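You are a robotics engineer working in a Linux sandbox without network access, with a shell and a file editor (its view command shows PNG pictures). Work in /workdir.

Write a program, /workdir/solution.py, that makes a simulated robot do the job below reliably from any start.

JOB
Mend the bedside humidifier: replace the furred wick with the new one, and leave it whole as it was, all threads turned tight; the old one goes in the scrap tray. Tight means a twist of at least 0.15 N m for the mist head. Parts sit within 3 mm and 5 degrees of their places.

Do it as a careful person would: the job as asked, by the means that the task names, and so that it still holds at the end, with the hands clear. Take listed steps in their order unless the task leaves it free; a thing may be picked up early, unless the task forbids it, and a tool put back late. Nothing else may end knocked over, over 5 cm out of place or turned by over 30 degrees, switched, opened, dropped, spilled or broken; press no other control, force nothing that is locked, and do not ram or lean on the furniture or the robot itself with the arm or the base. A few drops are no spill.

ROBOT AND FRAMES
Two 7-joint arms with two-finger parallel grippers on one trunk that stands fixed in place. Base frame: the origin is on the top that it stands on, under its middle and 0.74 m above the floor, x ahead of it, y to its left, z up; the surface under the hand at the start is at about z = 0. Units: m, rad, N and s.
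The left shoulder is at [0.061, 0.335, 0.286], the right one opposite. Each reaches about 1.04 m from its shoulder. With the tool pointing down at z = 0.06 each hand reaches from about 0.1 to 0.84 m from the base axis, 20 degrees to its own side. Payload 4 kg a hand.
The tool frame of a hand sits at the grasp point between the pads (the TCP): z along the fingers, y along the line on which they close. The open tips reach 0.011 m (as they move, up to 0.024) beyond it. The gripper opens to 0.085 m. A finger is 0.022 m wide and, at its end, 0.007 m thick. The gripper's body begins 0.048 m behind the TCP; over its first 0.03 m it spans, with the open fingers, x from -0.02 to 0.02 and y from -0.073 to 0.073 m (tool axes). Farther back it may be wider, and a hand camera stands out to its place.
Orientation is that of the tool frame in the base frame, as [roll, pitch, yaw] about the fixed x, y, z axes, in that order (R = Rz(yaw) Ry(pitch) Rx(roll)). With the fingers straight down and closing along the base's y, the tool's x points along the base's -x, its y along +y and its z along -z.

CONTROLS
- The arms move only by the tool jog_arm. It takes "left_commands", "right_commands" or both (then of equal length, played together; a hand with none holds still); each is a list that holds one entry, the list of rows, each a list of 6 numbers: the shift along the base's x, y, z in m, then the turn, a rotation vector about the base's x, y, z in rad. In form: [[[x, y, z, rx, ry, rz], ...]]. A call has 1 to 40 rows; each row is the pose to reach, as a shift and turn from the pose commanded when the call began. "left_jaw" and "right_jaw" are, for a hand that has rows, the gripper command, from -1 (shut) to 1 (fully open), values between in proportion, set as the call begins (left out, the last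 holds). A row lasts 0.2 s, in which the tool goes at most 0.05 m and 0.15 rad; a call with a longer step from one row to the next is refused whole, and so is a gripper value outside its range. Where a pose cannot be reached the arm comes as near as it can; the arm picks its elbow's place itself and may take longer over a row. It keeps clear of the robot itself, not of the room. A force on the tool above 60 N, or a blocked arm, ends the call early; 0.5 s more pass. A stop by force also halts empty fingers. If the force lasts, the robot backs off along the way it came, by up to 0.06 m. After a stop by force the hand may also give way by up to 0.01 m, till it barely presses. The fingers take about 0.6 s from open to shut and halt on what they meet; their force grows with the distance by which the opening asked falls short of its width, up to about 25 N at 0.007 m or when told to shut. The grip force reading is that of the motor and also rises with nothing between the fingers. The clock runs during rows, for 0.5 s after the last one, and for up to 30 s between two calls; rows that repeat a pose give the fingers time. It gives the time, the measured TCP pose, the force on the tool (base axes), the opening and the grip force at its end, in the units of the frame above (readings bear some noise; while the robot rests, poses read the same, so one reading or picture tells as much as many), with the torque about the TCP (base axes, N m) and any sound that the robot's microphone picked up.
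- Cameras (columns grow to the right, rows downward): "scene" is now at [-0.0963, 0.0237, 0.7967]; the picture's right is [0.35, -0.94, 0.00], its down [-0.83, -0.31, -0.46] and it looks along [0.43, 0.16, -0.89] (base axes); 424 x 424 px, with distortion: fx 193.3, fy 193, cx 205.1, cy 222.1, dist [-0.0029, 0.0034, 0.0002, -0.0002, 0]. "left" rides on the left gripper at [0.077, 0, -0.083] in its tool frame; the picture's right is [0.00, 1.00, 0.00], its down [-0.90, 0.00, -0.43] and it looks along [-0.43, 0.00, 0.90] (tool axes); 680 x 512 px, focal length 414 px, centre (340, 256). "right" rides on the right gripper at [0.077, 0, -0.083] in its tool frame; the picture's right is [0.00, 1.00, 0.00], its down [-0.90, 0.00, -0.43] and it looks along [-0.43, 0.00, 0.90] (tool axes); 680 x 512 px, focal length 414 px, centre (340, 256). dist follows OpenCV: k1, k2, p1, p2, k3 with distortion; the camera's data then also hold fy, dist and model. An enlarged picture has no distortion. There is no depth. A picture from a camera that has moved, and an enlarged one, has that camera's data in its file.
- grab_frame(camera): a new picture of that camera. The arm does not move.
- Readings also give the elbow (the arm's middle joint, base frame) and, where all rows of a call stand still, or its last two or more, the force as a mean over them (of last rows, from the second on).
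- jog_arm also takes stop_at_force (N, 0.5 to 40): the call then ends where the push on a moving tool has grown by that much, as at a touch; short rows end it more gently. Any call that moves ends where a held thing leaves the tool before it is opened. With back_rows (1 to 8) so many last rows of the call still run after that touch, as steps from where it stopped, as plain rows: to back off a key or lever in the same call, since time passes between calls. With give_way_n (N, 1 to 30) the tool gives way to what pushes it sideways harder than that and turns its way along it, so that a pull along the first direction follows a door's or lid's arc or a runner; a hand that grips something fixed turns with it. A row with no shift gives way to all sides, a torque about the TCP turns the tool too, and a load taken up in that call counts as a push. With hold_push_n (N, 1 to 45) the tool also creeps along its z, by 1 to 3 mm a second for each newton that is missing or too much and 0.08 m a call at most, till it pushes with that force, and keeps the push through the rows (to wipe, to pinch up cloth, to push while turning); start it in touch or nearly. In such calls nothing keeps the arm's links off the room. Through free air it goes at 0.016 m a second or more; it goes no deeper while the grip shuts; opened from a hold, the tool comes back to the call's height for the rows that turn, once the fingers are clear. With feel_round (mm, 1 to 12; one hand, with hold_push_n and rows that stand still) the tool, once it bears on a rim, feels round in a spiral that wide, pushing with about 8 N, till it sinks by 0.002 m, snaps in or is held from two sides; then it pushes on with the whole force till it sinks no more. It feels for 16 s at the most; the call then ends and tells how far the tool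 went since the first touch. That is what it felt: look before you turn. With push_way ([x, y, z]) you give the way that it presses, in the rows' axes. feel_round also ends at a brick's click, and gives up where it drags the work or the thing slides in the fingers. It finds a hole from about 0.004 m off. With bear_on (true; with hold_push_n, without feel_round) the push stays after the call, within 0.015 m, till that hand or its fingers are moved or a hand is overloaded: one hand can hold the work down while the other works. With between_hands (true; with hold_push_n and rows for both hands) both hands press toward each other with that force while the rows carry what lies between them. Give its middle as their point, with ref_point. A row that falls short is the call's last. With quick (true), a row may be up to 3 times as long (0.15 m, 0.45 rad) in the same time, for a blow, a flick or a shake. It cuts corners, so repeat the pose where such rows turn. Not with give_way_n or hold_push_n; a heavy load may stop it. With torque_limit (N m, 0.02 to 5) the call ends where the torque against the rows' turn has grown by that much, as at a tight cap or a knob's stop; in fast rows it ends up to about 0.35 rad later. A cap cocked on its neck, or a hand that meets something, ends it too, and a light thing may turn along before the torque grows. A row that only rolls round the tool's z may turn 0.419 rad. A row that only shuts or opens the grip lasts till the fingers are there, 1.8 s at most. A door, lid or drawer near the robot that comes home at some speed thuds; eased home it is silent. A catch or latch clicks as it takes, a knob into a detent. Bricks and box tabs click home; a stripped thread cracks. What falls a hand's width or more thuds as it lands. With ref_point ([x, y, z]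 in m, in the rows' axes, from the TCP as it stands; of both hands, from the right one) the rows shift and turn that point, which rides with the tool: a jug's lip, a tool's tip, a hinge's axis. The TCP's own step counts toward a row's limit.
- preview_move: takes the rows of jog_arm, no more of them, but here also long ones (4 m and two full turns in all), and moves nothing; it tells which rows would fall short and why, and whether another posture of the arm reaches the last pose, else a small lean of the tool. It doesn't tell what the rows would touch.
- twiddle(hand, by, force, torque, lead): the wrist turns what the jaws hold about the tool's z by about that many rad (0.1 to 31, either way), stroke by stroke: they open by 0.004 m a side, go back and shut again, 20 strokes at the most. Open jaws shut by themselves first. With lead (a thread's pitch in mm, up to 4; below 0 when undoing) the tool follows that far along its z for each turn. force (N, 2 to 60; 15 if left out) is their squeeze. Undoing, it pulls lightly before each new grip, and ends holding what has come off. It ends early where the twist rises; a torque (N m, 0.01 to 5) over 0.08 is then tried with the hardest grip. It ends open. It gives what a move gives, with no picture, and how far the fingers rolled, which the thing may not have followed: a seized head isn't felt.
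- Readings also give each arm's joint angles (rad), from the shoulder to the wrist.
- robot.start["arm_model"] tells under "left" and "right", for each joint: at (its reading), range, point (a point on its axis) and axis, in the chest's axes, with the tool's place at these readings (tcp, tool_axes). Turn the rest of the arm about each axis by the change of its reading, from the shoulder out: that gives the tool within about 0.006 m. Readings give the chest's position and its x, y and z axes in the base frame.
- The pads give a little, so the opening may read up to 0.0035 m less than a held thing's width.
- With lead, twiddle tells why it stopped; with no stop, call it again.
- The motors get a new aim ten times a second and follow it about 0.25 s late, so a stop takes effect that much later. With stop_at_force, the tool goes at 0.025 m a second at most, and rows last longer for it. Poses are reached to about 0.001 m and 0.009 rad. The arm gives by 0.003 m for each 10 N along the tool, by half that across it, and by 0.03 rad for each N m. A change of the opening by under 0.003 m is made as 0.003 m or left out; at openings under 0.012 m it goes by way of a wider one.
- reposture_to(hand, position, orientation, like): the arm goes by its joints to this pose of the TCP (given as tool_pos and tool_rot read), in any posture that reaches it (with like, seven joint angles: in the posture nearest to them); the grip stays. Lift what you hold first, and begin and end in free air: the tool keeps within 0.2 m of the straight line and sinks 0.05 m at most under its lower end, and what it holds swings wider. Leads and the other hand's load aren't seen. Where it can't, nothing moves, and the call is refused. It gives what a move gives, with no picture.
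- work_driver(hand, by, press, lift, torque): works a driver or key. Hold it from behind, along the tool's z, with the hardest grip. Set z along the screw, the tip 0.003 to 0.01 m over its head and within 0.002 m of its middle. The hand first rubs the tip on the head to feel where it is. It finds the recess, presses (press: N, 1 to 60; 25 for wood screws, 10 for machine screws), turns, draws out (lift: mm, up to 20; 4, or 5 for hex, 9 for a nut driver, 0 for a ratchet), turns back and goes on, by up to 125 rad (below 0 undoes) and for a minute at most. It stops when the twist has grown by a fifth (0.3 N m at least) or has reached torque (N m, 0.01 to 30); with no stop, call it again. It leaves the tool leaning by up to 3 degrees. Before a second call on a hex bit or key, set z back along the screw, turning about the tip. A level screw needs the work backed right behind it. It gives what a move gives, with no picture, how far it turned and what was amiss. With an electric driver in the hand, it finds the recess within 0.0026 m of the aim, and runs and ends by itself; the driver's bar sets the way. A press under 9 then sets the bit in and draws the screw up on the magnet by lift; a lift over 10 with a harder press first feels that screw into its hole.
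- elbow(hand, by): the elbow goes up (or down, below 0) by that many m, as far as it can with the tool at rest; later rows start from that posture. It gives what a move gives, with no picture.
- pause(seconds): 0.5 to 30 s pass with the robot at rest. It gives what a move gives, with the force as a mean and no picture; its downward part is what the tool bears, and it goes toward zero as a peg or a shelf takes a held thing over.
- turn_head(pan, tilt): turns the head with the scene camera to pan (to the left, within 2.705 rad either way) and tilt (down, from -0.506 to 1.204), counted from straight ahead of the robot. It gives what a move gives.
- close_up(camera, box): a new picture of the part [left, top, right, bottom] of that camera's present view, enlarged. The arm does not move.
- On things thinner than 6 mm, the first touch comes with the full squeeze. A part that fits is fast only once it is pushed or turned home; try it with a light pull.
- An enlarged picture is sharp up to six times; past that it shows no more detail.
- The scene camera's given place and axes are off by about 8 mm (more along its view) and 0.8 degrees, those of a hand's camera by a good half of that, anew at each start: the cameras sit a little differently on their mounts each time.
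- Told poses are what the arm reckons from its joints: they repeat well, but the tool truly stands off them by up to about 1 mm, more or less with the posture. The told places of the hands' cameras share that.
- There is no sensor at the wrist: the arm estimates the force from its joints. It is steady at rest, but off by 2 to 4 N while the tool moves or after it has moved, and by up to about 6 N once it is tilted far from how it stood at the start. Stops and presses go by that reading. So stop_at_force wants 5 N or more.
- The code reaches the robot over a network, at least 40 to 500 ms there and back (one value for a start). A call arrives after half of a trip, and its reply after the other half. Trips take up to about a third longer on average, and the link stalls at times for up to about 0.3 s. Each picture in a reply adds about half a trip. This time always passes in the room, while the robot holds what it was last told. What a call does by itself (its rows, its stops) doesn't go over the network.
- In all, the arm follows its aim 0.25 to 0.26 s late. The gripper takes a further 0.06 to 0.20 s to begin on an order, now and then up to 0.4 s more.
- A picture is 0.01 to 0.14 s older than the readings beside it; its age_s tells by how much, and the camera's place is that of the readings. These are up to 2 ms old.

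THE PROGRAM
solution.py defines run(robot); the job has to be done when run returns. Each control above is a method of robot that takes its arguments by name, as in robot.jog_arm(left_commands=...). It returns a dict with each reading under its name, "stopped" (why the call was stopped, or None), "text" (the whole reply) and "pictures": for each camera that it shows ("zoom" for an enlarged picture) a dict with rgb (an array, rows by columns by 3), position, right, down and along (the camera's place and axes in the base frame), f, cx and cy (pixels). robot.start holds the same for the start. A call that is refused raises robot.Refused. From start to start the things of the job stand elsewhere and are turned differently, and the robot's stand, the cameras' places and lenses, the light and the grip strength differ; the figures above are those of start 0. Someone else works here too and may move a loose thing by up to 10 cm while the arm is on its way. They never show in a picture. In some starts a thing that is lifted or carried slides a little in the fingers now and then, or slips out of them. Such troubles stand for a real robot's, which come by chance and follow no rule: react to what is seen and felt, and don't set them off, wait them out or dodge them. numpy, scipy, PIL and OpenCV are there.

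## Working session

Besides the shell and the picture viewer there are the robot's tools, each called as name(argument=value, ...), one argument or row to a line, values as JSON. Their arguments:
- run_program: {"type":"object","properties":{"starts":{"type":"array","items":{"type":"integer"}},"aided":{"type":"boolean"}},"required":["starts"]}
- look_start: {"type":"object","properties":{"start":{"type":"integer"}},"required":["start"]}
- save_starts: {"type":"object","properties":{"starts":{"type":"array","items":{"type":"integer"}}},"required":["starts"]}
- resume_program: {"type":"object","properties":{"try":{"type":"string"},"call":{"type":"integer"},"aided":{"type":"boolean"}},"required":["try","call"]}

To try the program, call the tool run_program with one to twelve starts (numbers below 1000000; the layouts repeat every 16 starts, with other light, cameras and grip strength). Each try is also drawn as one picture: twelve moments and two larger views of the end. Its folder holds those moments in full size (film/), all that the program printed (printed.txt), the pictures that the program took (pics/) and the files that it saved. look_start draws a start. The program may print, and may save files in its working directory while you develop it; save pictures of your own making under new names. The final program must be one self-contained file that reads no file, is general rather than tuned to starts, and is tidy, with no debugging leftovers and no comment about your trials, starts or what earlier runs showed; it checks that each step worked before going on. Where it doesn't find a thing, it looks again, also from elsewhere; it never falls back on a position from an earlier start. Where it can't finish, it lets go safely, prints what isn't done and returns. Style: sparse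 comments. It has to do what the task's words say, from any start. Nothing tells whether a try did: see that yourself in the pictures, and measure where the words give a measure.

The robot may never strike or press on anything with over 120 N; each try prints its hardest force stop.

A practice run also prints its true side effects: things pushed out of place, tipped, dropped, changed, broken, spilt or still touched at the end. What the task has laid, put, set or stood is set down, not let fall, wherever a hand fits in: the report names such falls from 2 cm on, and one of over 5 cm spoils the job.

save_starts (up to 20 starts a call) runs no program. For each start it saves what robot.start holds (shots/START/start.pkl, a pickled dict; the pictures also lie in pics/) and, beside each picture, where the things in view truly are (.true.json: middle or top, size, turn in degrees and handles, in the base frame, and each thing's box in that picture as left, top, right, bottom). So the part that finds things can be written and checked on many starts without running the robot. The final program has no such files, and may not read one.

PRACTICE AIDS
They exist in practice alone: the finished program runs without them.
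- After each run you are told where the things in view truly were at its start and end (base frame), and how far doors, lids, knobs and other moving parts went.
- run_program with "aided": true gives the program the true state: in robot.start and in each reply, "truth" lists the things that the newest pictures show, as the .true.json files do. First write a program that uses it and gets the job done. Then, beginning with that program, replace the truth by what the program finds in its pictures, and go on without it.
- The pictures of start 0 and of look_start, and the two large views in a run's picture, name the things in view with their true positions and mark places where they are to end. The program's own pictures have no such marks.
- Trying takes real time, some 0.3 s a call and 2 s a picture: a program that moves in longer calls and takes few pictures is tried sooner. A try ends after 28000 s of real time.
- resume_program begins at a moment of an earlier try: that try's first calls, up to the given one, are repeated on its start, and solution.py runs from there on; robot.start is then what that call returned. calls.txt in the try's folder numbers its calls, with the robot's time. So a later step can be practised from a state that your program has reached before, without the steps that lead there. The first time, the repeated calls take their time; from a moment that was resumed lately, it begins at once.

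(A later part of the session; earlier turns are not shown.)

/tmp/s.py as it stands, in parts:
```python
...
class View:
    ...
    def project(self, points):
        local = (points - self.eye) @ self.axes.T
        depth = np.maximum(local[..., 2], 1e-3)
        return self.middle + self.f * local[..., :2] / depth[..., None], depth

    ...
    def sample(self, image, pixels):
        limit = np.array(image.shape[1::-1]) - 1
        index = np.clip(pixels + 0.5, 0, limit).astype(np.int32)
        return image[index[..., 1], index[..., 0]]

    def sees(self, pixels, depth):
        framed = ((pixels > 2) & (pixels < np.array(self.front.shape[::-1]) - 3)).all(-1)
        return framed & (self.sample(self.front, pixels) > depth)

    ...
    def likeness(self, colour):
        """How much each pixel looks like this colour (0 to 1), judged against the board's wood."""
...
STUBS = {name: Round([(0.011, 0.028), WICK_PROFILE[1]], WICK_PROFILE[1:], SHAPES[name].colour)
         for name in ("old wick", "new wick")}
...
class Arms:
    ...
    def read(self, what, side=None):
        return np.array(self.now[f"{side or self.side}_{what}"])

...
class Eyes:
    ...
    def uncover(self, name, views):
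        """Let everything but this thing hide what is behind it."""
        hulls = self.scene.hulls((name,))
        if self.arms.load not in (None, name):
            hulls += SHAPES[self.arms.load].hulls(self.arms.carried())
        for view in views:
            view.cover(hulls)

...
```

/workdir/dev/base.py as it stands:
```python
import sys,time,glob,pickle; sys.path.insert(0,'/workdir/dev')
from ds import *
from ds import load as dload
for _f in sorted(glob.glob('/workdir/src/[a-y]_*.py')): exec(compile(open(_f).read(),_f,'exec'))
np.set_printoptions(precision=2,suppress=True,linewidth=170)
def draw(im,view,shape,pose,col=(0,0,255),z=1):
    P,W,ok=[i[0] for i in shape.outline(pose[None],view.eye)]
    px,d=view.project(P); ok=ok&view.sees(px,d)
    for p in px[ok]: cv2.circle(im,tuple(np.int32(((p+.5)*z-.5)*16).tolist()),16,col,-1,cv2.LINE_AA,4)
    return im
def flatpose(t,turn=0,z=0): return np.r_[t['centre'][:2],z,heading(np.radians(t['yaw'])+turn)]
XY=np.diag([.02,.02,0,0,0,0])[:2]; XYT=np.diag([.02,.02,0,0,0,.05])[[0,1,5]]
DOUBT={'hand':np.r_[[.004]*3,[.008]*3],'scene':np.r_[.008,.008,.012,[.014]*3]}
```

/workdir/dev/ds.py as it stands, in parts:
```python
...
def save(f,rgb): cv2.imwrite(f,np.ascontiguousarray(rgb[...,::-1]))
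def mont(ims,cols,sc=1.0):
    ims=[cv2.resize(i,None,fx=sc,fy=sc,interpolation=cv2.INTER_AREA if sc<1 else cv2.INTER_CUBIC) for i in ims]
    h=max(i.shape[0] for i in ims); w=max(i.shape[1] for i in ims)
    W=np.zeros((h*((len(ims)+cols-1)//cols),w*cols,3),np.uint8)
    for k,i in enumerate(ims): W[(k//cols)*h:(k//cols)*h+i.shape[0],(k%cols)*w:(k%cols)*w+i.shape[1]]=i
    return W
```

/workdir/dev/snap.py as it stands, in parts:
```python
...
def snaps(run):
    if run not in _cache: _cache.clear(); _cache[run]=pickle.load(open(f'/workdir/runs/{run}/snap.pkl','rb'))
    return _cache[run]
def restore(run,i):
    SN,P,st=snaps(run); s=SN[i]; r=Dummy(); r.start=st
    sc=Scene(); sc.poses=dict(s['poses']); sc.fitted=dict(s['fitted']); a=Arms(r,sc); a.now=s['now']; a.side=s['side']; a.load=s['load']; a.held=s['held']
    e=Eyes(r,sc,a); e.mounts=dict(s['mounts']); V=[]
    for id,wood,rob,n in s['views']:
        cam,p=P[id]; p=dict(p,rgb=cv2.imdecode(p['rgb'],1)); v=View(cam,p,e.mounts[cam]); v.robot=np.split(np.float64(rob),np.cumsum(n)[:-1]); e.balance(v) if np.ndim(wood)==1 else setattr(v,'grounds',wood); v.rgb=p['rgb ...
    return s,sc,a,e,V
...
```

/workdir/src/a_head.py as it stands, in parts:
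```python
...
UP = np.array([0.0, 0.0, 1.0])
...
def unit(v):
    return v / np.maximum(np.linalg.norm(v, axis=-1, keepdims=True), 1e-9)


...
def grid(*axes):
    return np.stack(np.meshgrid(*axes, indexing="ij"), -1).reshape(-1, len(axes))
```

```bash
cd /workdir; f(){ grep -v "placings\|  #\|BACK_OFF\|SURVEY" runs/018_start$1/log.txt | awk "/$2/{f=1} f" | head -$3 | cut -c1-170; echo; }; f 16 "CARRY mist head seat" 12; f 25 "INJECT slip old" 17;  f 26 "INJECT slip old" 17
```

```text
 367.5 CARRY mist head seat left
 367.5  grasps mist head seat left 6 1.15 az/pitch [-41.   0.] held [ 0.   0.  13.8] 0.4s
 367.5  grasps mist head seat left 6 1.15 az/pitch [-41.   0.] held [ 0.   0.  13.8] 0.4s
 367.5   preview left hand would fall short: row 4 (row 4: joint 1 at its end (1 is at the shoulder); short by 0.071 m and 0.0 rad; another posture of the arm reaches the
 367.5   preview left hand would fall short: row 8 (row 8: joint 1 at its end (1 is at the shoulder); short by 0.071 m and 0.0 rad; another posture of the arm reaches the
 367.5   preview left hand would fall short: row 4 (row 4: joint 1 at its end (1 is at the shoulder); short by 0.071 m and 0.017 rad; another posture of the arm reaches t
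 367.5   preview left hand would fall short: row 8 (row 8: joint 1 at its end (1 is at the shoulder); short by 0.071 m and 0.017 rad; another posture of the arm reaches t
 367.5   preview left hand would fall short: row 5 (row 5: joint 1 at its end (1 is at the shoulder); short by 0.071 m and 0.0 rad; another posture of the arm reaches the
 367.5   preview left hand would fall short: row 9 (row 9: joint 1 at its end (1 is at the shoulder); short by 0.071 m and 0.0 rad; another posture of the arm reaches the
 367.5   preview left hand would fall short: row 2, 3, 4 (row 2: joint 1 at its end (1 is at the shoulder); short by 0.013 m and 0.052 rad; another posture of the arm rea
 367.5   preview left hand would fall short: row 5, 6, 7, 8 (row 5: joint 1 at its end (1 is at the shoulder); short by 0.01 m and 0.017 rad; another posture of the arm r
 367.5   preview left hand would fall short: row 2, 3, 4 (row 2: joint 1 at its end (1 is at the shoulder); short by 0.005 m and 0.017 rad; another posture of the arm rea

 303.7 INJECT slip old wick [307.1 114.9 175.2]
 306.8 TROUBLE put the old wick slipped out
 306.8 TROUBLE carry the old wick slipped out
 312.2  [18] track body () [] True [0.74] err [-0.5 -0.7]  0.0s
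 312.2 FIND old wick left
 312.2  [20] track body () [] True [0.75] err [-0.5 -0.8]  0.0s
 312.2  [19] sight old wick () ['wide'] True [0.75, 0.59, 0.58] err [-357.3 -538.7  -15.2] tilt 87/90  1.4s
 312.2 CARRY old wick tray left
 312.2  grasps old wick tray left 6 2.86 az/pitch [-88.   0.] held [40.9 -0.  17. ] 1.0s
 312.2  grasps old wick tray left 6 2.86 az/pitch [-88.   0.] held [40.9 -0.  17. ] 1.0s
 312.2   preview left hand would fall short: row 10, 11, 12, 13, 14, 15 (row 10: joint 6 at its end (1 is at the shoulder); short by 0.057 m and 0.14 rad; another posture
 312.2   preview left hand would fall short: row 12, 13, 14, 15, 16, 17 (row 12: the arm would meet the other arm; short by 0.052 m and 0.087 rad; another posture of the 
 312.2   preview left hand would fall short: row 10, 11, 12, 13, 14, 15 (row 10: the arm would meet the other arm; short by 0.073 m and 0.175 rad; another posture of the 
 312.2   preview left hand would fall short: row 12, 13, 14, 15, 16, 17 (row 12: the arm would meet the other arm; short by 0.067 m and 0.105 rad; another posture of the 
 312.2   preview left hand would fall short: row 9, 10, 11, 12, 13, 14, 15 (row 9: the arm would meet the other arm; short by 0.05 m and 0.122 rad; another posture of the
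 312.2   preview left hand would fall short: row 11, 12, 13, 14, 15, 16, 17 (row 11: the arm would meet the other arm; short by 0.009 m and 0.017 rad; another posture of 
 312.2   preview left hand would fall short: row 10, 11, 12, 13, 14, 15 (row 10: the arm would meet the other arm; short by 0.078 m and 0.192 rad; another posture of the 

 250.7 INJECT slip old wick [309.4 120.6 191.5]
 253.5 TROUBLE put the old wick slipped out
 253.5 TROUBLE carry the old wick slipped out
 254.8   preview left hand would fall short: row 2, 3 (row 2: joint 6 at its end (1 is at the shoulder); short by 0.047 m and 0.0 rad; another posture of the arm reaches 
 262.7  [12] track body () [] True [0.85] err [ 0.2 -0.8]  0.0s
 262.7 FIND old wick left
 262.7  [14] track body () [] True [0.85] err [ 0.2 -0.8]  0.0s
 262.7  [13] sight old wick () ['wide'] True [0.85, 0.32] err [  -5.8 -164.8   38. ] tilt 0/73 fitted 0.1s
 262.7 CARRY old wick tray left
 262.7  grasps old wick tray left 27 3.26 az/pitch [-17.2 -37.2] held [-27.2   0.   48.6] 12.1s
 262.7  grasps old wick tray left 27 3.26 az/pitch [-17.2 -37.2] held [-27.2   0.   48.6] 12.1s
 294.1  [16] track body () [] True [0.71] err [-0.3 -0.2]  0.1s
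 294.1  [15] sight old wick () [] False [0.71, 0.28] err [  -6.3 -164.2   38. ] tilt 0/73 fitted 0.2s
 294.1  [18] track body () [] True [0.71] err [-0.3 -0.2]  0.0s
 294.1  [17] sight old wick () ['wide', 'near'] False [0.71, 0.27, 0.13] err [  -6.3 -164.2   38. ] tilt 0/73 fitted 1.3s
 294.1 TROUBLE carry the old wick is not where it was
 303.7  [19] track body () [] True [0.8] err [ 0.1 -0.8]  0.0s
```

```bash
cd /workdir; grep -v "placings\|preview\|BACK_OFF\|SURVEY\|track body\|grasps" runs/018_start26/log.txt | awk '$1>430' | grep -v "  #" | cut -c1-130 | head -42; grep -A12 "INJECT slip mist" runs/018_start30/log.txt | grep -v "grasps\|track" | head -3 | cut -c1-150;  grep -B2 -A5 UNSCREW runs/018_start30/log.txt | tail -8 | cut -c1-170
```

```text
 458.6  [43] sight old wick () [] False [0.69, 0.27] err [  -6.5 -164.3   38. ] tilt 0/73 fitted 0.2s
 458.6  [45] sight old wick () ['wide', 'near'] False [0.69, 0.27, 0.16] err [  -6.5 -164.3   38. ] tilt 0/73 fitted 1.3s
 458.6 TROUBLE carry the old wick is not where it was
 468.2  [48] sight old wick () ['wide'] True [0.8, 0.34] err [  -5.9 -164.8   38. ] tilt 0/73 fitted 0.0s
 468.2 CARRY old wick tray left
 499.8  [50] sight old wick () [] False [0.71, 0.28] err [  -6.6 -164.2   38. ] tilt 0/73 fitted 0.2s
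 499.8  [52] sight old wick () ['wide', 'near'] False [0.7, 0.28, 0.16] err [  -6.6 -164.3   38. ] tilt 0/73 fitted 1.3s
 499.8 TROUBLE carry the old wick is not where it was
 509.5  [55] sight old wick () ['wide'] True [0.8, 0.6, 0.59] err [  3.5   1.7 -12. ] tilt 90/73  1.6s
 509.5 CARRY old wick tray left
 519.4  [57] sight old wick () [] True [0.61] err [ 3.5 -0.1 -4.4] tilt 84/73  0.3s
 529.9 PUT tray left
 533.6  [58] in_hand old wick () [] None [0.77] err [-0.1 -0.5 -0.6] tilt 98/82  0.2s
 533.6  [59] track tray () [] True [0.78] err [-0.8 -1. ]  0.1s
 536.6  [60] in_hand old wick () [] None [0.74] err [-0.3 -0.9  0.2] tilt 86/94  0.2s
 536.6  [61] track tray () [] True [0.73] err [-0.4 -2.5]  0.1s
 541.1  [62] in_hand old wick () [] None [0.78] err [ 0.3 -1.  -0.2] tilt 74/106  0.2s
 541.1  [63] track tray () [] True [0.81] err [-0.8 -2.4]  0.1s
 544.2  [64] in_hand old wick () [] None [0.77] err [ 0.3 -1.  -0.3] tilt 86/94  0.2s
 544.2  [65] track tray () [] True [0.8] err [ 0.8 -2.6]  0.1s
 547.4  [66] in_hand old wick () [] None [0.74] err [ 0.3 -1.   0.2] tilt 75/106  0.2s
 547.4  [67] track tray () [] True [0.81] err [-1.5 -2.3]  0.1s
 547.4 TROUBLE put things do not stay where they are
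 547.4 TROUBLE carry things do not stay where they are
 547.4 PUT aside left
 547.4 TROUBLE put there is no way to get there
 553.5   MOVED furred wick [ -1.   0. -97.  -2.  -3.]
 556.5   MOVED furred wick [ -2.   0.  -8.  -7. -11.]
 558.4  [68] sight old wick () [] True [0.83, 0.72] err [ 0.8 -0.7  0. ] tilt 90/90  0.5s
 568.7 CARRY new wick seat left
 579.0  [70] sight new wick () [] True [0.67] err [-0.7 -1.2  0. ] tilt 0/0  0.3s
 588.0 PUT seat left
 591.0  [71] in_hand new wick () [] None [0.68] err [ 0.1 -0.5  0.5] tilt 0/0  0.2s
 599.9  [73] sight new wick () [] True [0.65, 0.46] err [ 0.7 -0.6  0. ] tilt 0/0 fitted 0.2s
 599.9 CARRY mist head seat left
 604.1  [75] sight mist head () [] True [0.84] err [-0.6 -1.1  0. ] tilt 0/0  0.2s
 614.0 TROUBLE carry the fingers missed the mist head
 623.0  [77] sight new wick () ['wide'] True [0.79, 0.4] err [ 0.  -0.8  0. ] tilt 0/0 fitted 0.0s
 623.0  [79] sight mist head (True,) [] True [0.78, 0.76, 0.16] err [-0.6 -1.2  0. ] tilt 0/0  0.5s
 623.0 CARRY mist head seat left
 630.5  [80] sight mist head () [] True [0.9] err [ 0.1 -1.4  0. ] tilt 0/0  0.2s
 640.3 PUT seat left
 200.4 INJECT slip mist head [570.9 112.3 147.2]
 201.6   #59 jog_ l 3 {left_jaw: 0.51} [580.2 121.8 159.9] F [ 1.  -0.8  0.2] Tz -0.02 w 0.0647 g 0.0   
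 203.5   #60 jog_ l 5 {left_jaw: -1.0} [580.4 121.9 160.6] F [ 0.9 -0.6  0.4] Tz 0.01 w 0.0 g 27.7   
 229.1   #78 jog_ l 17 {stop_at_force: 9} [566.5 107.1 124.6] F [1.1 0.1 0.6] Tz 0.02 w 0.062 g 0.0   
 230.6   #79 jog_ l 5 {left_jaw: -1.0} [566.2 107.8 124.8] F [ 0.8 -0.6 -0.5] Tz 0.03 w 0.0439 g 34.4   
 230.6 UNSCREW left
 230.6    REST rel 174.0 body -142.0
 264.7   MOVED humidifier body [  1.   0.   0. 156.   0.]
 264.7   #80 twid l 0 {by: -25, lead: -2.0, force: 20} [566.6 106.9 131.2] F [ 0.1 -0.9 -0.6] Tz -0.01 w 0.0439 g 34.0 it has come off its thread and is still held -5.952
 264.7 PUT aside left
 264.7  placings 10 1.22 [657.8 194.2  40.8] az/pitch [8. 0.] 0.1s
```

```bash
cd /workdir; cat > solution.py <<'E'
def run(robot):
    def show(r): print(r['left_tool_pos'], r['left_wrist_force'], r['left_width'], r['stopped'], [(t['name'][-4:], t['centre'], t['yaw']) for t in r['truth'] if t['name'] in ('mist head', 'humidifier body')])
    for i in range(3):
        show(robot.jog_arm(left_commands=[[[0,0,0.002*k,0,0,0] for k in (1,2,3,3)]]))
E
```

```text
(no output)
```

resume_program(
  try="018_start30",
  call=79,
  aided=true,
)

```text
start 30: the program ran to its end; ended at 235 s after 3 calls; force stops 0; side effects: hm collar is still touched; picture: runs/019_start30/film.png
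truly, at the start (base frame, m): humidifier body middle [0.565, 0.108, 0.056], turned -142.0 degrees; new wick middle [0.43, 0.099, 0.053], turned 1.0 degrees; humidifier hood middle [0.565, 0.108, 0.119], turned -142.0 degrees; scrap tray inside top [0.801, 0.147, 0.014], turned -179.0 degrees; humidifier leaflet middle [0.535, -0.266, 0.133], turned 173.0 degrees
truly, at the end (base frame, m): humidifier body middle [0.565, 0.108, 0.056], turned -142.0 degrees; new wick middle [0.43, 0.099, 0.053], turned 1.0 degrees; humidifier hood middle [0.679, 0.024, 0.051], turned -142.0 degrees; mist head middle [0.565, 0.108, 0.129], turned 44.0 degrees; scrap tray inside top [0.801, 0.147, 0.014], turned -179.0 degrees; humidifier parts board middle [0.607, 0.105, 0.016], turned -179.0 degrees; scrap tray middle [0.801, 0.147, 0.023], turned -179.0 degrees; humidifier leaflet middle [0.535, -0.266, 0.133], turned 173.0 degrees
[0.5671, 0.1074, 0.1314] [0.4, -1.9, -0.7] 0.0439 None [('body', [0.565, 0.108, 0.056], -142.0)]
[0.5667, 0.1077, 0.1371] [0.1, -1.9, -0.9] 0.0439 None [('body', [0.565, 0.108, 0.056], -142.0)]
[0.5665, 0.1077, 0.1432] [1.4, -1.0, -0.4] 0.0439 None [('body', [0.565, 0.108, 0.056], -142.0)]
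```

```bash
cd /workdir; cat > dev/t18.py <<'E'
from snap import *
import collections
R=collections.defaultdict(list)
for run in sys.argv[1:]:
    SN=snaps(run)[0]
    for i,s in enumerate(SN):
        if s['method']!='track' or s['name']!='body' or not s['fitted'].keys()<=STUBS.keys(): continue
        T=s['truth']; b=np.array(T['humidifier body']['centre'])
        near=lambda n: n in T and np.linalg.norm((np.array(T[n]['centre'])-b)[:2])<0.02
        if near('mist head') and T['mist head']['centre'][2]<0.13 or near('humidifier hood'): continue
        kind=[n for n in ('new wick','furred wick') if near(n) and T[n]['centre'][2]<0.08]
        s,sc,a,e,V=restore(run,i)
        if np.linalg.norm((sc.poses['body'][:3]-b)[:2])>0.003: continue
        e.uncover('body',V)
        for v in V:
            an=np.arange(12)*np.pi/6; P=sc.poses['body'][:3]+np.c_[.005*np.cos(an),.005*np.sin(an),0*an+0.092]
            px,d=v.project(P); ok=v.sees(px,d-0.01)
            if ok.sum()<8: continue
            t=v.sample(v.tone-v.grounds[0],px[ok]).mean(0)
            R[str(kind),v.camera=='scene'].append(np.r_[t,v.sample(v.likeness('white'),px[ok]).mean(),v.sample(v.likeness('brown'),px[ok]).mean()])
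for k in sorted(R):
    x=np.array(R[k]); print(k,len(x),*[f'{n} {np.percentile(x[:,j],[0,10,50,90,100])}' for j,n in enumerate(('red','yel','light','W','B'))])
E
python dev/t18.py $(ls runs | grep "^01[678]_")
```

```text
("['furred wick']", False) 30 red [0.08 0.09 0.1  0.13 0.14] yel [0.15 0.15 0.18 0.26 0.3 ] light [-1.32 -1.3  -0.33 -0.27 -0.25] W [0. 0. 0. 0. 0.] B [0.97 0.99 1.   1.   1.  ]
("['furred wick']", True) 17 red [0.09 0.11 0.11 0.13 0.14] yel [0.18 0.18 0.19 0.24 0.26] light [-1.01 -0.95 -0.65 -0.6  -0.58] W [0.   0.   0.   0.   0.14] B [0.85 0.99 1.   1.   1.  ]
("['new wick']", False) 18 red [-0.07 -0.07 -0.06 -0.05 -0.04] yel [-0.2  -0.17 -0.16 -0.14 -0.13] light [-0.55 -0.51 -0.24 -0.16 -0.11] W [0.43 0.54 0.83 0.93 0.98] B [0. 0. 0. 0. 0.]
("['new wick']", True) 39 red [-0.07 -0.07 -0.07 -0.04  0.03] yel [-0.2  -0.16 -0.15 -0.12 -0.05] light [-0.76 -0.61 -0.12 -0.11 -0.08] W [0.72 0.83 0.89 1.   1.  ] B [0.   0.   0.   0.   0.12]
('[]', False) 12 red [-0.04 -0.04 -0.03 -0.03 -0.03] yel [-0.1  -0.1  -0.09 -0.08 -0.07] light [-0.81 -0.8  -0.74 -0.68 -0.67] W [0.59 0.6  0.65 0.69 0.71] B [0.   0.   0.   0.   0.01]
('[]', True) 33 red [-0.01  0.01  0.08  0.13  0.13] yel [-0.1  -0.01  0.03  0.1   0.1 ] light [-2.28 -2.05 -1.79 -1.64 -1.61] W [0.   0.   0.11 0.33 0.35] B [0.   0.   0.03 0.55 0.59]
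```

```bash
cd /workdir; cat > dev/t19.py <<'E'
from snap import *
ims=[]
for arg in sys.argv[1:]:
    run,i=arg.split(':'); s,sc,a,e,V=restore(run,int(i))
    for v in V:
        px,d=v.project(sc.poses['body'][:3]+0.095*UP); h=0.032*v.f/d; z=170/(2*h)
        M=np.array([[z,0,85-z*px[0]],[0,z,85-z*px[1]]]); ims.append(cv2.warpAffine(v.rgb,M,(170,170),flags=cv2.INTER_CUBIC))
save('v/a.png',mont(ims,6,1))
E
python dev/t19.py 018_start17:24 018_start20:25 018_start26:15 018_start26:13 018_start26:73 018_start26:77 017_start5:19 017_start5:23 017_start3:10
```

```text
(no output)
```

View /workdir/v/a.png

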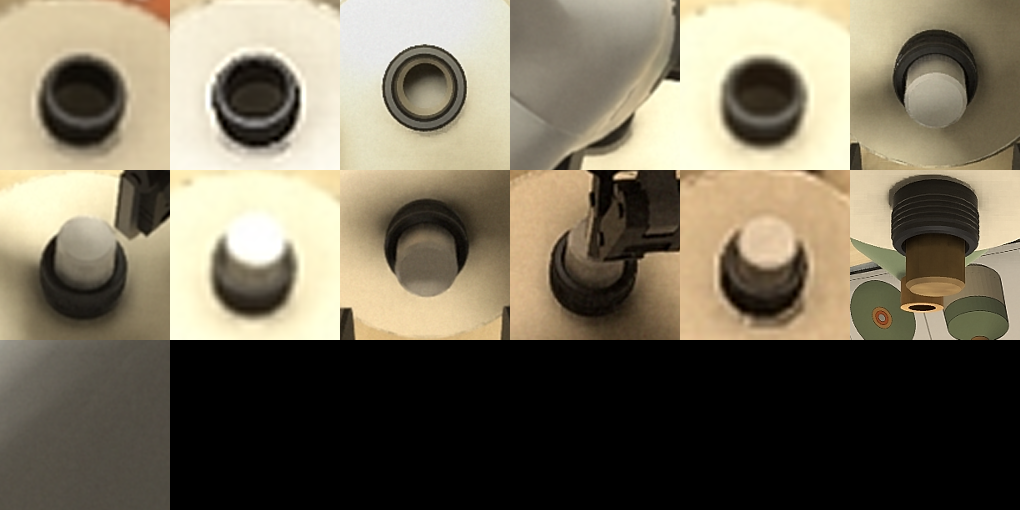

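```bash
cd /workdir; python - <<'E'
s=open('dev/t18.py').read()
a=s.index("            an=np.arange"); 
s=s[:a]+'''            an,z=grid(np.arange(16)*np.pi/8,(0.093,0.098,0.103,0.107)).T; b0=sc.poses['body'][:3]
            P=b0+np.c_[.008*np.cos(an),.008*np.sin(an),z]
            px,d=v.project(P); ok=v.sees(px,d-0.01)
            if ok.mean()<0.7: continue
            li=v.sample(v.tone[...,2]-v.grounds[0,2],px[ok])
            to=unit((v.eye-b0)*[1,1,0]); a0=np.arctan2(to[1],to[0])+np.linspace(-1.3,1.3,15)
            px,d=v.project(b0+np.c_[.015*np.cos(a0),.015*np.sin(a0),0*a0+0.091]); ok=v.sees(px,d-0.01)
            if ok.sum()<5: continue
            rim=np.median(v.sample(v.tone[...,2]-v.grounds[0,2],px[ok]))
            R[str(kind),v.camera=='scene'].append([np.percentile(li,15),np.percentile(li,25),rim,np.percentile(li,15)-rim,np.percentile(li,25)-rim])
for k in sorted(R):
    x=np.array(R[k]); print(k,len(x),*[f'{n} {np.percentile(x[:,j],[0,10,50,90,100])}' for j,n in enumerate(('p15','p25','rim','d15','d25'))])
'''
open('dev/t20.py','w').write(s)
E
python dev/t20.py $(ls runs | grep "^01[4678]_")
```

```text
("['furred wick']", False) 35 p15 [-1.37 -1.23 -0.44 -0.32 -0.26] p25 [-1.31 -1.2  -0.4  -0.31 -0.26] rim [-1.54 -1.31 -0.96 -0.68 -0.57] d15 [-0.05  0.05  0.29  0.53  0.65] d25 [0.02 0.08 0.34 0.55 0.65]
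("['furred wick']", True) 19 p15 [-1.19 -1.13 -1.01 -0.93 -0.68] p25 [-1.04 -0.88 -0.67 -0.58 -0.51] rim [-1.49 -1.35 -1.12 -1.08 -1.07] d15 [0.06 0.07 0.18 0.27 0.51] d25 [0.37 0.38 0.46 0.67 0.68]
("['new wick']", False) 23 p15 [-0.65 -0.62 -0.52 -0.4  -0.34] p25 [-0.6  -0.6  -0.48 -0.35 -0.33] rim [-1.76 -1.57 -1.45 -1.34 -1.25] d15 [0.7  0.77 0.94 1.14 1.17] d25 [0.71 0.79 0.97 1.16 1.19]
("['new wick']", True) 39 p15 [-0.75 -0.63 -0.43 -0.35 -0.35] p25 [-0.68 -0.59 -0.15 -0.12  0.11] rim [-2.02 -1.84 -1.24 -1.11 -1.06] d15 [0.58 0.69 0.89 1.25 1.31] d25 [0.92 1.03 1.11 1.3  1.38]
('[]', False) 12 p15 [-1.67 -1.66 -1.52 -1.17 -1.17] p25 [-1.6  -1.58 -1.4  -1.01 -1.  ] rim [-0.77 -0.75 -0.65 -0.59 -0.59] d15 [-1.08 -1.06 -0.87 -0.46 -0.4 ] d25 [-1.   -0.99 -0.76 -0.31 -0.23]
('[]', True) 34 p15 [-2.37 -2.29 -1.9  -1.85 -1.83] p25 [-2.31 -2.18 -1.83 -1.76 -1.74] rim [-1.26 -1.16 -1.04 -0.93 -0.85] d15 [-1.24 -1.11 -0.98 -0.84 -0.81] d25 [-1.18 -1.02 -0.87 -0.74 -0.73]
```

```bash
cd /workdir && ls && wc -l src/* && cat build.sh && cat src/a_head.py src/b_shapes.py src/c_view.py
```

```text
__pycache__
build.sh
dev
pics
runs
shots
solution.py
src
start0
summ.py
v
   47 src/a_head.py
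  135 src/b_shapes.py
  167 src/c_view.py
   88 src/d_models.py
   87 src/e_search.py
  110 src/f_scene.py
  189 src/g_arms.py
  258 src/h_eyes.py
  107 src/i_plan.py
  306 src/j_job.py
 1494 total
#!/bin/sh
cd /workdir
python - "$1" <<'PY'
import glob,sys
text="\n\n\n".join(open(f).read().strip("\n") for f in sorted(glob.glob('src/[a-y]_*.py')))+"\n"
if sys.argv[1] in ('dev','inj'): text+=open('dev/harness.py').read()
if sys.argv[1]=='inj': text+=open('dev/inject.py').read()
open('solution.py','w').write(text)
PY
python -m py_compile solution.py && wc -l solution.py
"""Replace the humidifier's wick: hood off, mist head off, old wick to the tray, new wick in, and back together."""
import cv2
import numpy as np
from scipy.optimize import least_squares
from scipy.spatial.transform import Rotation

UP = np.array([0.0, 0.0, 1.0])
ASKEW = np.array([0.8, 0.47, 0.37])
OPEN = 0.085
ROOM = 0.018
THREAD_PITCH, THREAD_ANGLE = 2.0, 6 * np.pi
TIGHT = 0.15
BOARD_TOP = 0.010
TRAY_FLOOR = 0.004
# Width between the pads, and how far down from the part's top the fingers reach.
GRIPS = {"hood": (0.034, 0.019), "mist head": (0.044, 0.025), "old wick": (0.022, 0.0125), "new wick": (0.022, 0.0125)}
# Between which heights over its seat a part first bears on the body; the head rests on top of its thread.
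TOUCHES = {"hood": (-0.004, 0.003), "mist head": (0.0025, 0.0095), "new wick": (-0.005, 0.012)}


class Trouble(Exception):
    """A step did not work and may be tried again."""


class Surprise(Exception):
    """A closer look showed that another step is due."""


def unit(v):
    return v / np.maximum(np.linalg.norm(v, axis=-1, keepdims=True), 1e-9)


def wrap(angle):
    return (angle + np.pi) % (2 * np.pi) - np.pi


def heading(angle):
    return np.array([np.cos(angle), np.sin(angle), 0.0])


def tilt_of(axis):
    return float(np.arccos(np.clip(axis[2], -1, 1)))


def grid(*axes):
    return np.stack(np.meshgrid(*axes, indexing="ij"), -1).reshape(-1, len(axes))


# Shapes. A pose is six numbers: a position, then the axis of a round thing or the heading of a flat one.

class Round:
    """A solid of revolution, given by its profile (r, z) and the circles that show as edges."""

    def __init__(self, profile, rings, colour=None, painted=None):
        self.profile = np.array(profile, float)
        self.r, self.z = self.profile.T
        self.size = float(np.hypot(self.r, self.z - (self.z[0] + self.z[-1]) / 2).max())
        self.span = self.top = float(np.hypot(self.r, self.z).max())
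        self.colour = colour
        rim = []
        for r, z in rings:
            count = int(np.clip(r / 0.0012, 18, 40))
            rim += [(r, z, a, 2 * np.pi * r / count) for a in np.linspace(0, 2 * np.pi, count, endpoint=False)]
        r, z, a, length = np.array(rim).T
        self.rim = np.c_[r * np.cos(a), r * np.sin(a), z]
        self.rim_way = np.c_[-np.sin(a), np.cos(a), 0 * a] * length[:, None]
        sides = []
        for low, high in zip(self.profile, self.profile[1:]):
            count = int((high[1] - low[1]) / 0.005)
            sides += [(*(low + (high - low) * (i + 0.5) / count), *((high - low) / count), side)
                      for i in range(count) for side in (-1, 1)]
        self.sides = np.array(sides)
        if colour:
            a, z = grid(np.arange(6) * np.pi / 3, np.linspace(*(painted or (self.z[0], self.z[-1])), 9)[1::2]).T
            r = 0.75 * self.radius(z)
            self.core = np.c_[r * np.cos(a + 40 * z), r * np.sin(a + 40 * z), z]

    def radius(self, z):
        return np.interp(z, self.z, self.r, left=0.0, right=0.0)

    @staticmethod
    def axes(poses, toward):
        axis = poses[:, 3:]
        first = unit(toward - (toward * axis).sum(-1, keepdims=True) * axis)
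        return np.stack([first, np.cross(axis, first), axis], 1)

    def outline(self, poses, eye):
        """Edge points, their tangents scaled by the length they stand for, and which of them the eye can see."""
        axes = self.axes(poses, eye - poses[:, :3])
        eyes = np.einsum("nij,nj->ni", axes, eye - poses[:, :3])
        r, z, dr, dz, side = self.sides.T
        cos = (r + dr / dz * (eyes[:, 2:] - z)) / np.maximum(eyes[:, :1], 1e-6)
        shows = np.abs(cos) < 0.98
        cos = np.clip(cos, -1, 1)
        sin = side * np.sqrt(1 - cos ** 2)
        each = np.ones((len(poses), 1, 1))
        points = np.concatenate([self.rim * each, np.stack([r * cos, r * sin, z + 0 * cos], -1)], 1)
        ways = np.concatenate([self.rim_way * each, np.stack([dr * cos, dr * sin, dz + 0 * cos], -1)], 1)
        shows = np.concatenate([np.ones((len(poses), len(self.rim)), bool), shows], 1)
        rays = unit(eyes[:, None] - points)
        for step in (0.002, 0.005, 0.011, 0.02, 0.032, 0.046, 0.064):
            if step < 1.5 * self.size:
                probe = points + step * rays
                shows &= np.hypot(probe[..., 0], probe[..., 1]) > self.radius(probe[..., 2]) - 2e-4
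        return poses[:, None, :3] + points @ axes, ways @ axes, shows

    def inside(self, poses):
        return poses[:, None, :3] + self.core @ self.axes(poses, ASKEW)

    def hulls(self, pose):
        """Convex point clouds, one for each stretch of the profile."""
        a = np.arange(16) * np.pi / 8
        axes = self.axes(pose[None], ASKEW)[0]
        rings = [pose[:3] + np.c_[r * np.cos(a), r * np.sin(a), z + 0 * a] @ axes for r, z in self.profile]
        return [np.r_[low, high] for low, high in zip(rings, rings[1:])]

    def corners(self, poses):
        i, a = grid(np.arange(len(self.r)), np.arange(8) * np.pi / 4).T
        r, z = self.profile[i.astype(int)].T
        return poses[:, None, :3] + np.c_[r * np.cos(a), r * np.sin(a), z] @ self.axes(poses, UP + 0.01 * ASKEW)

    def skin(self, pose):
        z, share, a = grid(np.linspace(self.z[0], self.z[-1], 8), (0.5, 1), np.arange(16) * np.pi / 8).T
        r = share * self.radius(z)
        return pose[:3] + np.c_[r * np.cos(a), r * np.sin(a), z] @ self.axes(pose[None], ASKEW)[0]

    def distance(self, pose, points):
        offset = points - pose[:3]
        z = offset @ pose[3:]
        r = np.linalg.norm(offset - z[..., None] * pose[3:], axis=-1)
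        gap = np.full(r.shape, np.inf)
        corners = np.r_[[[0, self.z[0]]], self.profile, [[0, self.z[-1]]]]
        for (r0, z0), (dr, dz) in zip(corners, np.diff(corners, axis=0)):
            t = np.clip(((r - r0) * dr + (z - z0) * dz) / (dr * dr + dz * dz + 1e-12), 0, 1)
            gap = np.minimum(gap, np.hypot(r - r0 - t * dr, z - z0 - t * dz))
        return np.where(r < self.radius(z), -gap, gap)

    def depth(self, axis):
        """How far the lowest point lies under the position."""
        up = np.asarray(axis)[..., 2:]
        return (self.r * np.sqrt(np.maximum(1 - up ** 2, 0)) - self.z * up).max(-1)


class Flat:
    """A thing that stays level, given by closed edge loops and by boxes (middle, half size) that it fills."""
    colour = None

    def __init__(self, loops, boxes, step):
        points, ways = [], []
        for loop in map(np.array, loops):
            for start, way in zip(loop, np.roll(loop, -1, 0) - loop):
                count = max(int(np.linalg.norm(way) / step), 1)
                points += [start + way * (0.06 + 0.88 * (i + 0.5) / count) for i in range(count)]
                ways += [way / count] * count
        self.points, self.ways = np.array(points), np.array(ways)
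        self.size = float(np.linalg.norm(self.points, axis=1).max())
        self.boxes = np.array(boxes, float)
        corners = np.abs(self.boxes[:, :3]) + self.boxes[:, 3:]
        self.span, self.top = float(np.linalg.norm(corners, axis=1).max()), float(corners[:, 2].max())

    @staticmethod
    def axes(poses):
        ahead = poses[:, 3:]
        return np.stack([ahead, np.cross(UP, ahead), UP + 0 * ahead], 1)

    def outline(self, poses, eye):
        axes = self.axes(poses)
        return poses[:, None, :3] + self.points @ axes, self.ways @ axes, np.ones((len(poses), len(self.points)), bool)

    def hulls(self, pose):
        corners = grid((-1, 1), (-1, 1), (-1, 1))
        return [pose[:3] + (box[:3] + corners * box[3:]) @ self.axes(pose[None])[0] for box in self.boxes]

    def distance(self, pose, points):
        local = (points - pose[:3]) @ self.axes(pose[None])[0].T
        out = np.abs(local[..., None, :] - self.boxes[:, :3]) - self.boxes[:, 3:]
        return (np.linalg.norm(np.maximum(out, 0), axis=-1) + np.minimum(out.max(-1), 0)).min(-1)


def rectangle(x, y, z):
    return [(x, y, z), (-x, y, z), (-x, -y, z), (x, -y, z)]


class View:
    """One picture with its camera, its edge fields and a map of what stands in front."""

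    def __init__(self, camera, picture, mount):
        self.camera = camera
        self.told = np.array([picture["right"], picture["down"], picture["along"]]), np.array(picture["position"])
        self.f, self.middle = picture["f"], np.array([picture["cx"], picture["cy"]]) - 0.5
        self.mount(mount)
        image = cv2.GaussianBlur(np.asarray(picture["rgb"], np.float32), (0, 0), 0.9)
        self.tone = cv2.transform(np.log(image + 6), np.array([[1, -1, 0], [0, 1, -1], [0, 1, 0]], np.float32))
        self.grounds = np.tile(np.median(self.tone, axis=(0, 1)), (2, 1))
        self.robot = []
        self.cover([])
        level = cv2.GaussianBlur(image, (0, 0), 3) + 20
        mix = np.array([[0.33, 0.34, 0.33], [1.3, -1.3, 0], [0.5, 0.5, -1]], np.float32)
        self.gx, self.gy = (cv2.transform(cv2.Scharr(image, -1, dx, 1 - dx, scale=1 / 32) / level, mix) for dx in (1, 0))
        xx, yy, xy = ((a * b).sum(-1) for a, b in ((self.gx, self.gx), (self.gy, self.gy), (self.gx, self.gy)))
        self.faint = max(3 * float(np.median(np.sqrt(xx + yy))), 0.02)
        self.grain = np.dstack([xx - yy, 2 * xy]) / (xx + yy + self.faint ** 2)[..., None]
        self.fields = {}

    def mount(self, error):
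        """Correct the told camera by a shift and a turn in its own axes."""
        axes, eye = self.told
        self.eye = eye + error[:3] @ axes
        self.axes = Rotation.from_rotvec(error[3:]).as_matrix() @ axes

    def project(self, points):
        local = (points - self.eye) @ self.axes.T
        depth = np.maximum(local[..., 2], 1e-3)
        return self.middle + self.f * local[..., :2] / depth[..., None], depth

    def trace(self, points, ways):
        """Pixels, depths, unit tangents in the picture, and the tangents' foreshortened lengths in metres."""
        pixels, depth = self.project(points)
        along = self.project(points + 0.1 * ways)[0] - pixels
        length = np.linalg.norm(along, axis=-1) + 1e-9
        return pixels, depth, along / length[..., None], 10 * length * depth / self.f

    def on_level(self, pixels, z):
        rays = np.c_[(np.atleast_2d(pixels) - self.middle) / self.f, np.ones(len(np.atleast_2d(pixels)))] @ self.axes
        return self.eye + rays * ((z - self.eye[2]) / np.minimum(rays[:, 2], -1e-3))[:, None]

    def cover(self, hulls):
        """Note that these hulls and the robot hide what lies behind them."""
        self.front = np.full(self.tone.shape[:2], 9.0, np.float32)
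        for pixels, depth in sorted(map(self.project, hulls + self.robot), key=lambda seen: -seen[1].mean()):
            if depth.min() > 0.01:
                corners = cv2.convexHull(np.clip(pixels, -9999, 9999).astype(np.int32))
                cv2.fillConvexPoly(self.front, corners, float(depth.mean()))

    def sample(self, image, pixels):
        limit = np.array(image.shape[1::-1]) - 1
        index = np.clip(pixels + 0.5, 0, limit).astype(np.int32)
        return image[index[..., 1], index[..., 0]]

    def sees(self, pixels, depth):
        framed = ((pixels > 2) & (pixels < np.array(self.front.shape[::-1]) - 3)).all(-1)
        return framed & (self.sample(self.front, pixels) > depth)

    def field(self, spread):
        """Edge directions, smeared over so many pixels."""
        spread = round(max(spread, 0.5) * 2) / 2
        if spread not in self.fields:
            field = cv2.GaussianBlur(self.grain, (0, 0), spread) * np.hypot(1, spread / 1.7)
            self.fields[spread] = field / np.maximum(np.linalg.norm(field, axis=-1, keepdims=True), 1)
        return self.fields[spread]

    def likeness(self, colour):
        """How much each pixel looks like this colour (0 to 1), judged against the board's wood."""
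        if colour not in self.fields:
            red, yellow, light = np.moveaxis(self.tone - self.grounds[0], -1, 0)
            if colour == "green":
                tests = (-0.06 - red) / 0.04, (yellow + 0.13) / 0.05
            elif colour == "red":
                tests = (red - 0.28) / 0.1, (red - 0.8 * yellow) / 0.1
            else:
                tests = [(np.abs(self.tone - ground) / [0.06, 0.06, 0.15]).max(-1) - 0.5 for ground in self.grounds]
                if colour == "brown":
                    tests += (yellow - 0.05) / 0.08, (red - 0.02) / 0.06, (0.36 - red) / 0.08, (0.05 - light) / 0.2
                else:
                    tests += (0.12 - yellow) / 0.06, (red + 0.16) / 0.04, (0.12 - red) / 0.05, (light + 1.7) / 0.4
            self.fields[colour] = np.clip(np.min(tests, axis=0), 0, 1)
        return self.fields[colour]


def support(shape, poses, views, spread):
    """How well edges follow the outline at each pose (0 to 1), and the share of it that is in sight."""
    found, seen, whole = np.zeros((3, len(poses)))
    for view in views:
        field = view.field(spread * view.f / np.median(view.project(poses[:, :3])[1]))
        for i in range(0, len(poses), 1000):
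            points, ways, shows = shape.outline(poses[i:i + 1000], view.eye)
            pixels, depth, way, length = view.trace(points, ways)
            grain = view.sample(field, pixels)
            match = grain[..., 0] * (way[..., 1] ** 2 - way[..., 0] ** 2) - 2 * grain[..., 1] * way[..., 0] * way[..., 1]
            weight = length * shows * view.sees(pixels, depth)
            found[i:i + 1000] += (match * weight).sum(1)
            seen[i:i + 1000] += weight.sum(1)
            whole[i:i + 1000] += (length * shows).sum(1)
    return found / (np.maximum(seen, 0.35 * whole) + 0.015), seen / (whole + 1e-9)


def moved(pose, change):
    change = np.asarray(change)
    axis = Rotation.from_rotvec(change[..., 3:]).apply(np.array(pose[..., 3:]))
    return np.concatenate([pose[..., :3] + change[..., :3], axis], -1)


def match_edges(shape, pose, view, reach):
    """For the outline's points, the best edge within reach along their normals."""
    points, ways, shows = (item[0] for item in shape.outline(pose[None], view.eye))
    pixels, depth, way, length = view.trace(points, ways)
    keep = shows & view.sees(pixels, depth)
    if keep.sum() < 4:
        return None
    points, pixels, depth, way, length = (item[keep] for item in (points, pixels, depth, way, length))
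    normal = way[:, ::-1] * [1, -1]
    span = max(reach * view.f / np.median(depth), 1.5)
    steps = np.arange(-int(2 * span) - 1, int(2 * span) + 2) / 2
    slope = 0
    for aside in (-1.5, 0, 1.5):
        where = (pixels[:, None] + aside * way[:, None] + steps[:, None] * normal[:, None]).astype(np.float32)
        gx, gy = (cv2.remap(g, where, None, cv2.INTER_LINEAR) for g in (view.gx, view.gy))
        slope = slope + (gx * normal[:, :1, None] + gy * normal[:, 1:, None]) / 3
    slope = np.linalg.norm(slope, axis=-1)
    before, here, after = slope[:, :-2], slope[:, 1:-1], slope[:, 2:]
    merit = (here >= before) * (here > after) * here / (here + 2 * view.faint) * np.exp(-(steps[1:-1] / span) ** 2)
    best = np.arange(len(points)), merit.argmax(1)
    before, here, after = before[best], here[best], after[best]
    shift = steps[1:-1][best[1]] + np.clip(0.25 * (after - before) / np.maximum(2 * here - before - after, 1e-9), -0.3, 0.3)
    weight = (merit[best] > 0) * here ** 2 / (here ** 2 + view.faint ** 2) * np.minimum(length / 0.004, 1)
    return points - pose[:3], pixels + shift[:, None] * normal, normal, depth / view.f, np.sqrt(weight)


def adjust(things, views, reaches, mounts=None, loose=()):
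    """Fit things (shape, pose, freedoms) and the mounts of the loose cameras (name: doubts) to the edges."""
    sizes = [len(freedoms) for _, _, freedoms in things] + [6] * len(loose)

    def apply(x):
        parts = np.split(x, np.cumsum(sizes)[:-1])
        for name, part in zip(loose, parts[len(things):]):
            mounts[name] = part * loose[name]
        for view in views:
            if view.camera in loose:
                view.mount(mounts[view.camera])
        return [part @ freedoms for part, (_, _, freedoms) in zip(parts, things)]

    def misses(x):
        changes = apply(x)
        out = [x * 0.7]
        for i, view, turn, (arms, goals, normals, scale, weight) in matches:
            spin = Rotation.from_rotvec(changes[i][3:]).as_matrix() @ turn.T
            pixels = view.project(things[i][1][:3] + changes[i][:3] + arms @ spin.T)[0]
            miss = ((pixels - goals) * normals).sum(1) / np.maximum(0.3 * reach / scale, 0.5)
            out.append(weight * np.sign(miss) * np.sqrt(np.log1p(miss ** 2)))
        return np.concatenate(out)

    x = np.concatenate([np.zeros(sum(sizes[:len(things)]))] + [mounts[name] / loose[name] for name in loose])
    for reach in reaches:
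        matches = [(i, view, Rotation.from_rotvec(change[3:]).as_matrix(), found)
                   for i, ((shape, pose, _), change) in enumerate(zip(things, apply(x))) for view in views
                   for found in [match_edges(shape, moved(pose, change), view, reach)] if found]
        x = least_squares(misses, x, max_nfev=8).x
    return [moved(pose, change) for (_, pose, _), change in zip(things, apply(x))]
```

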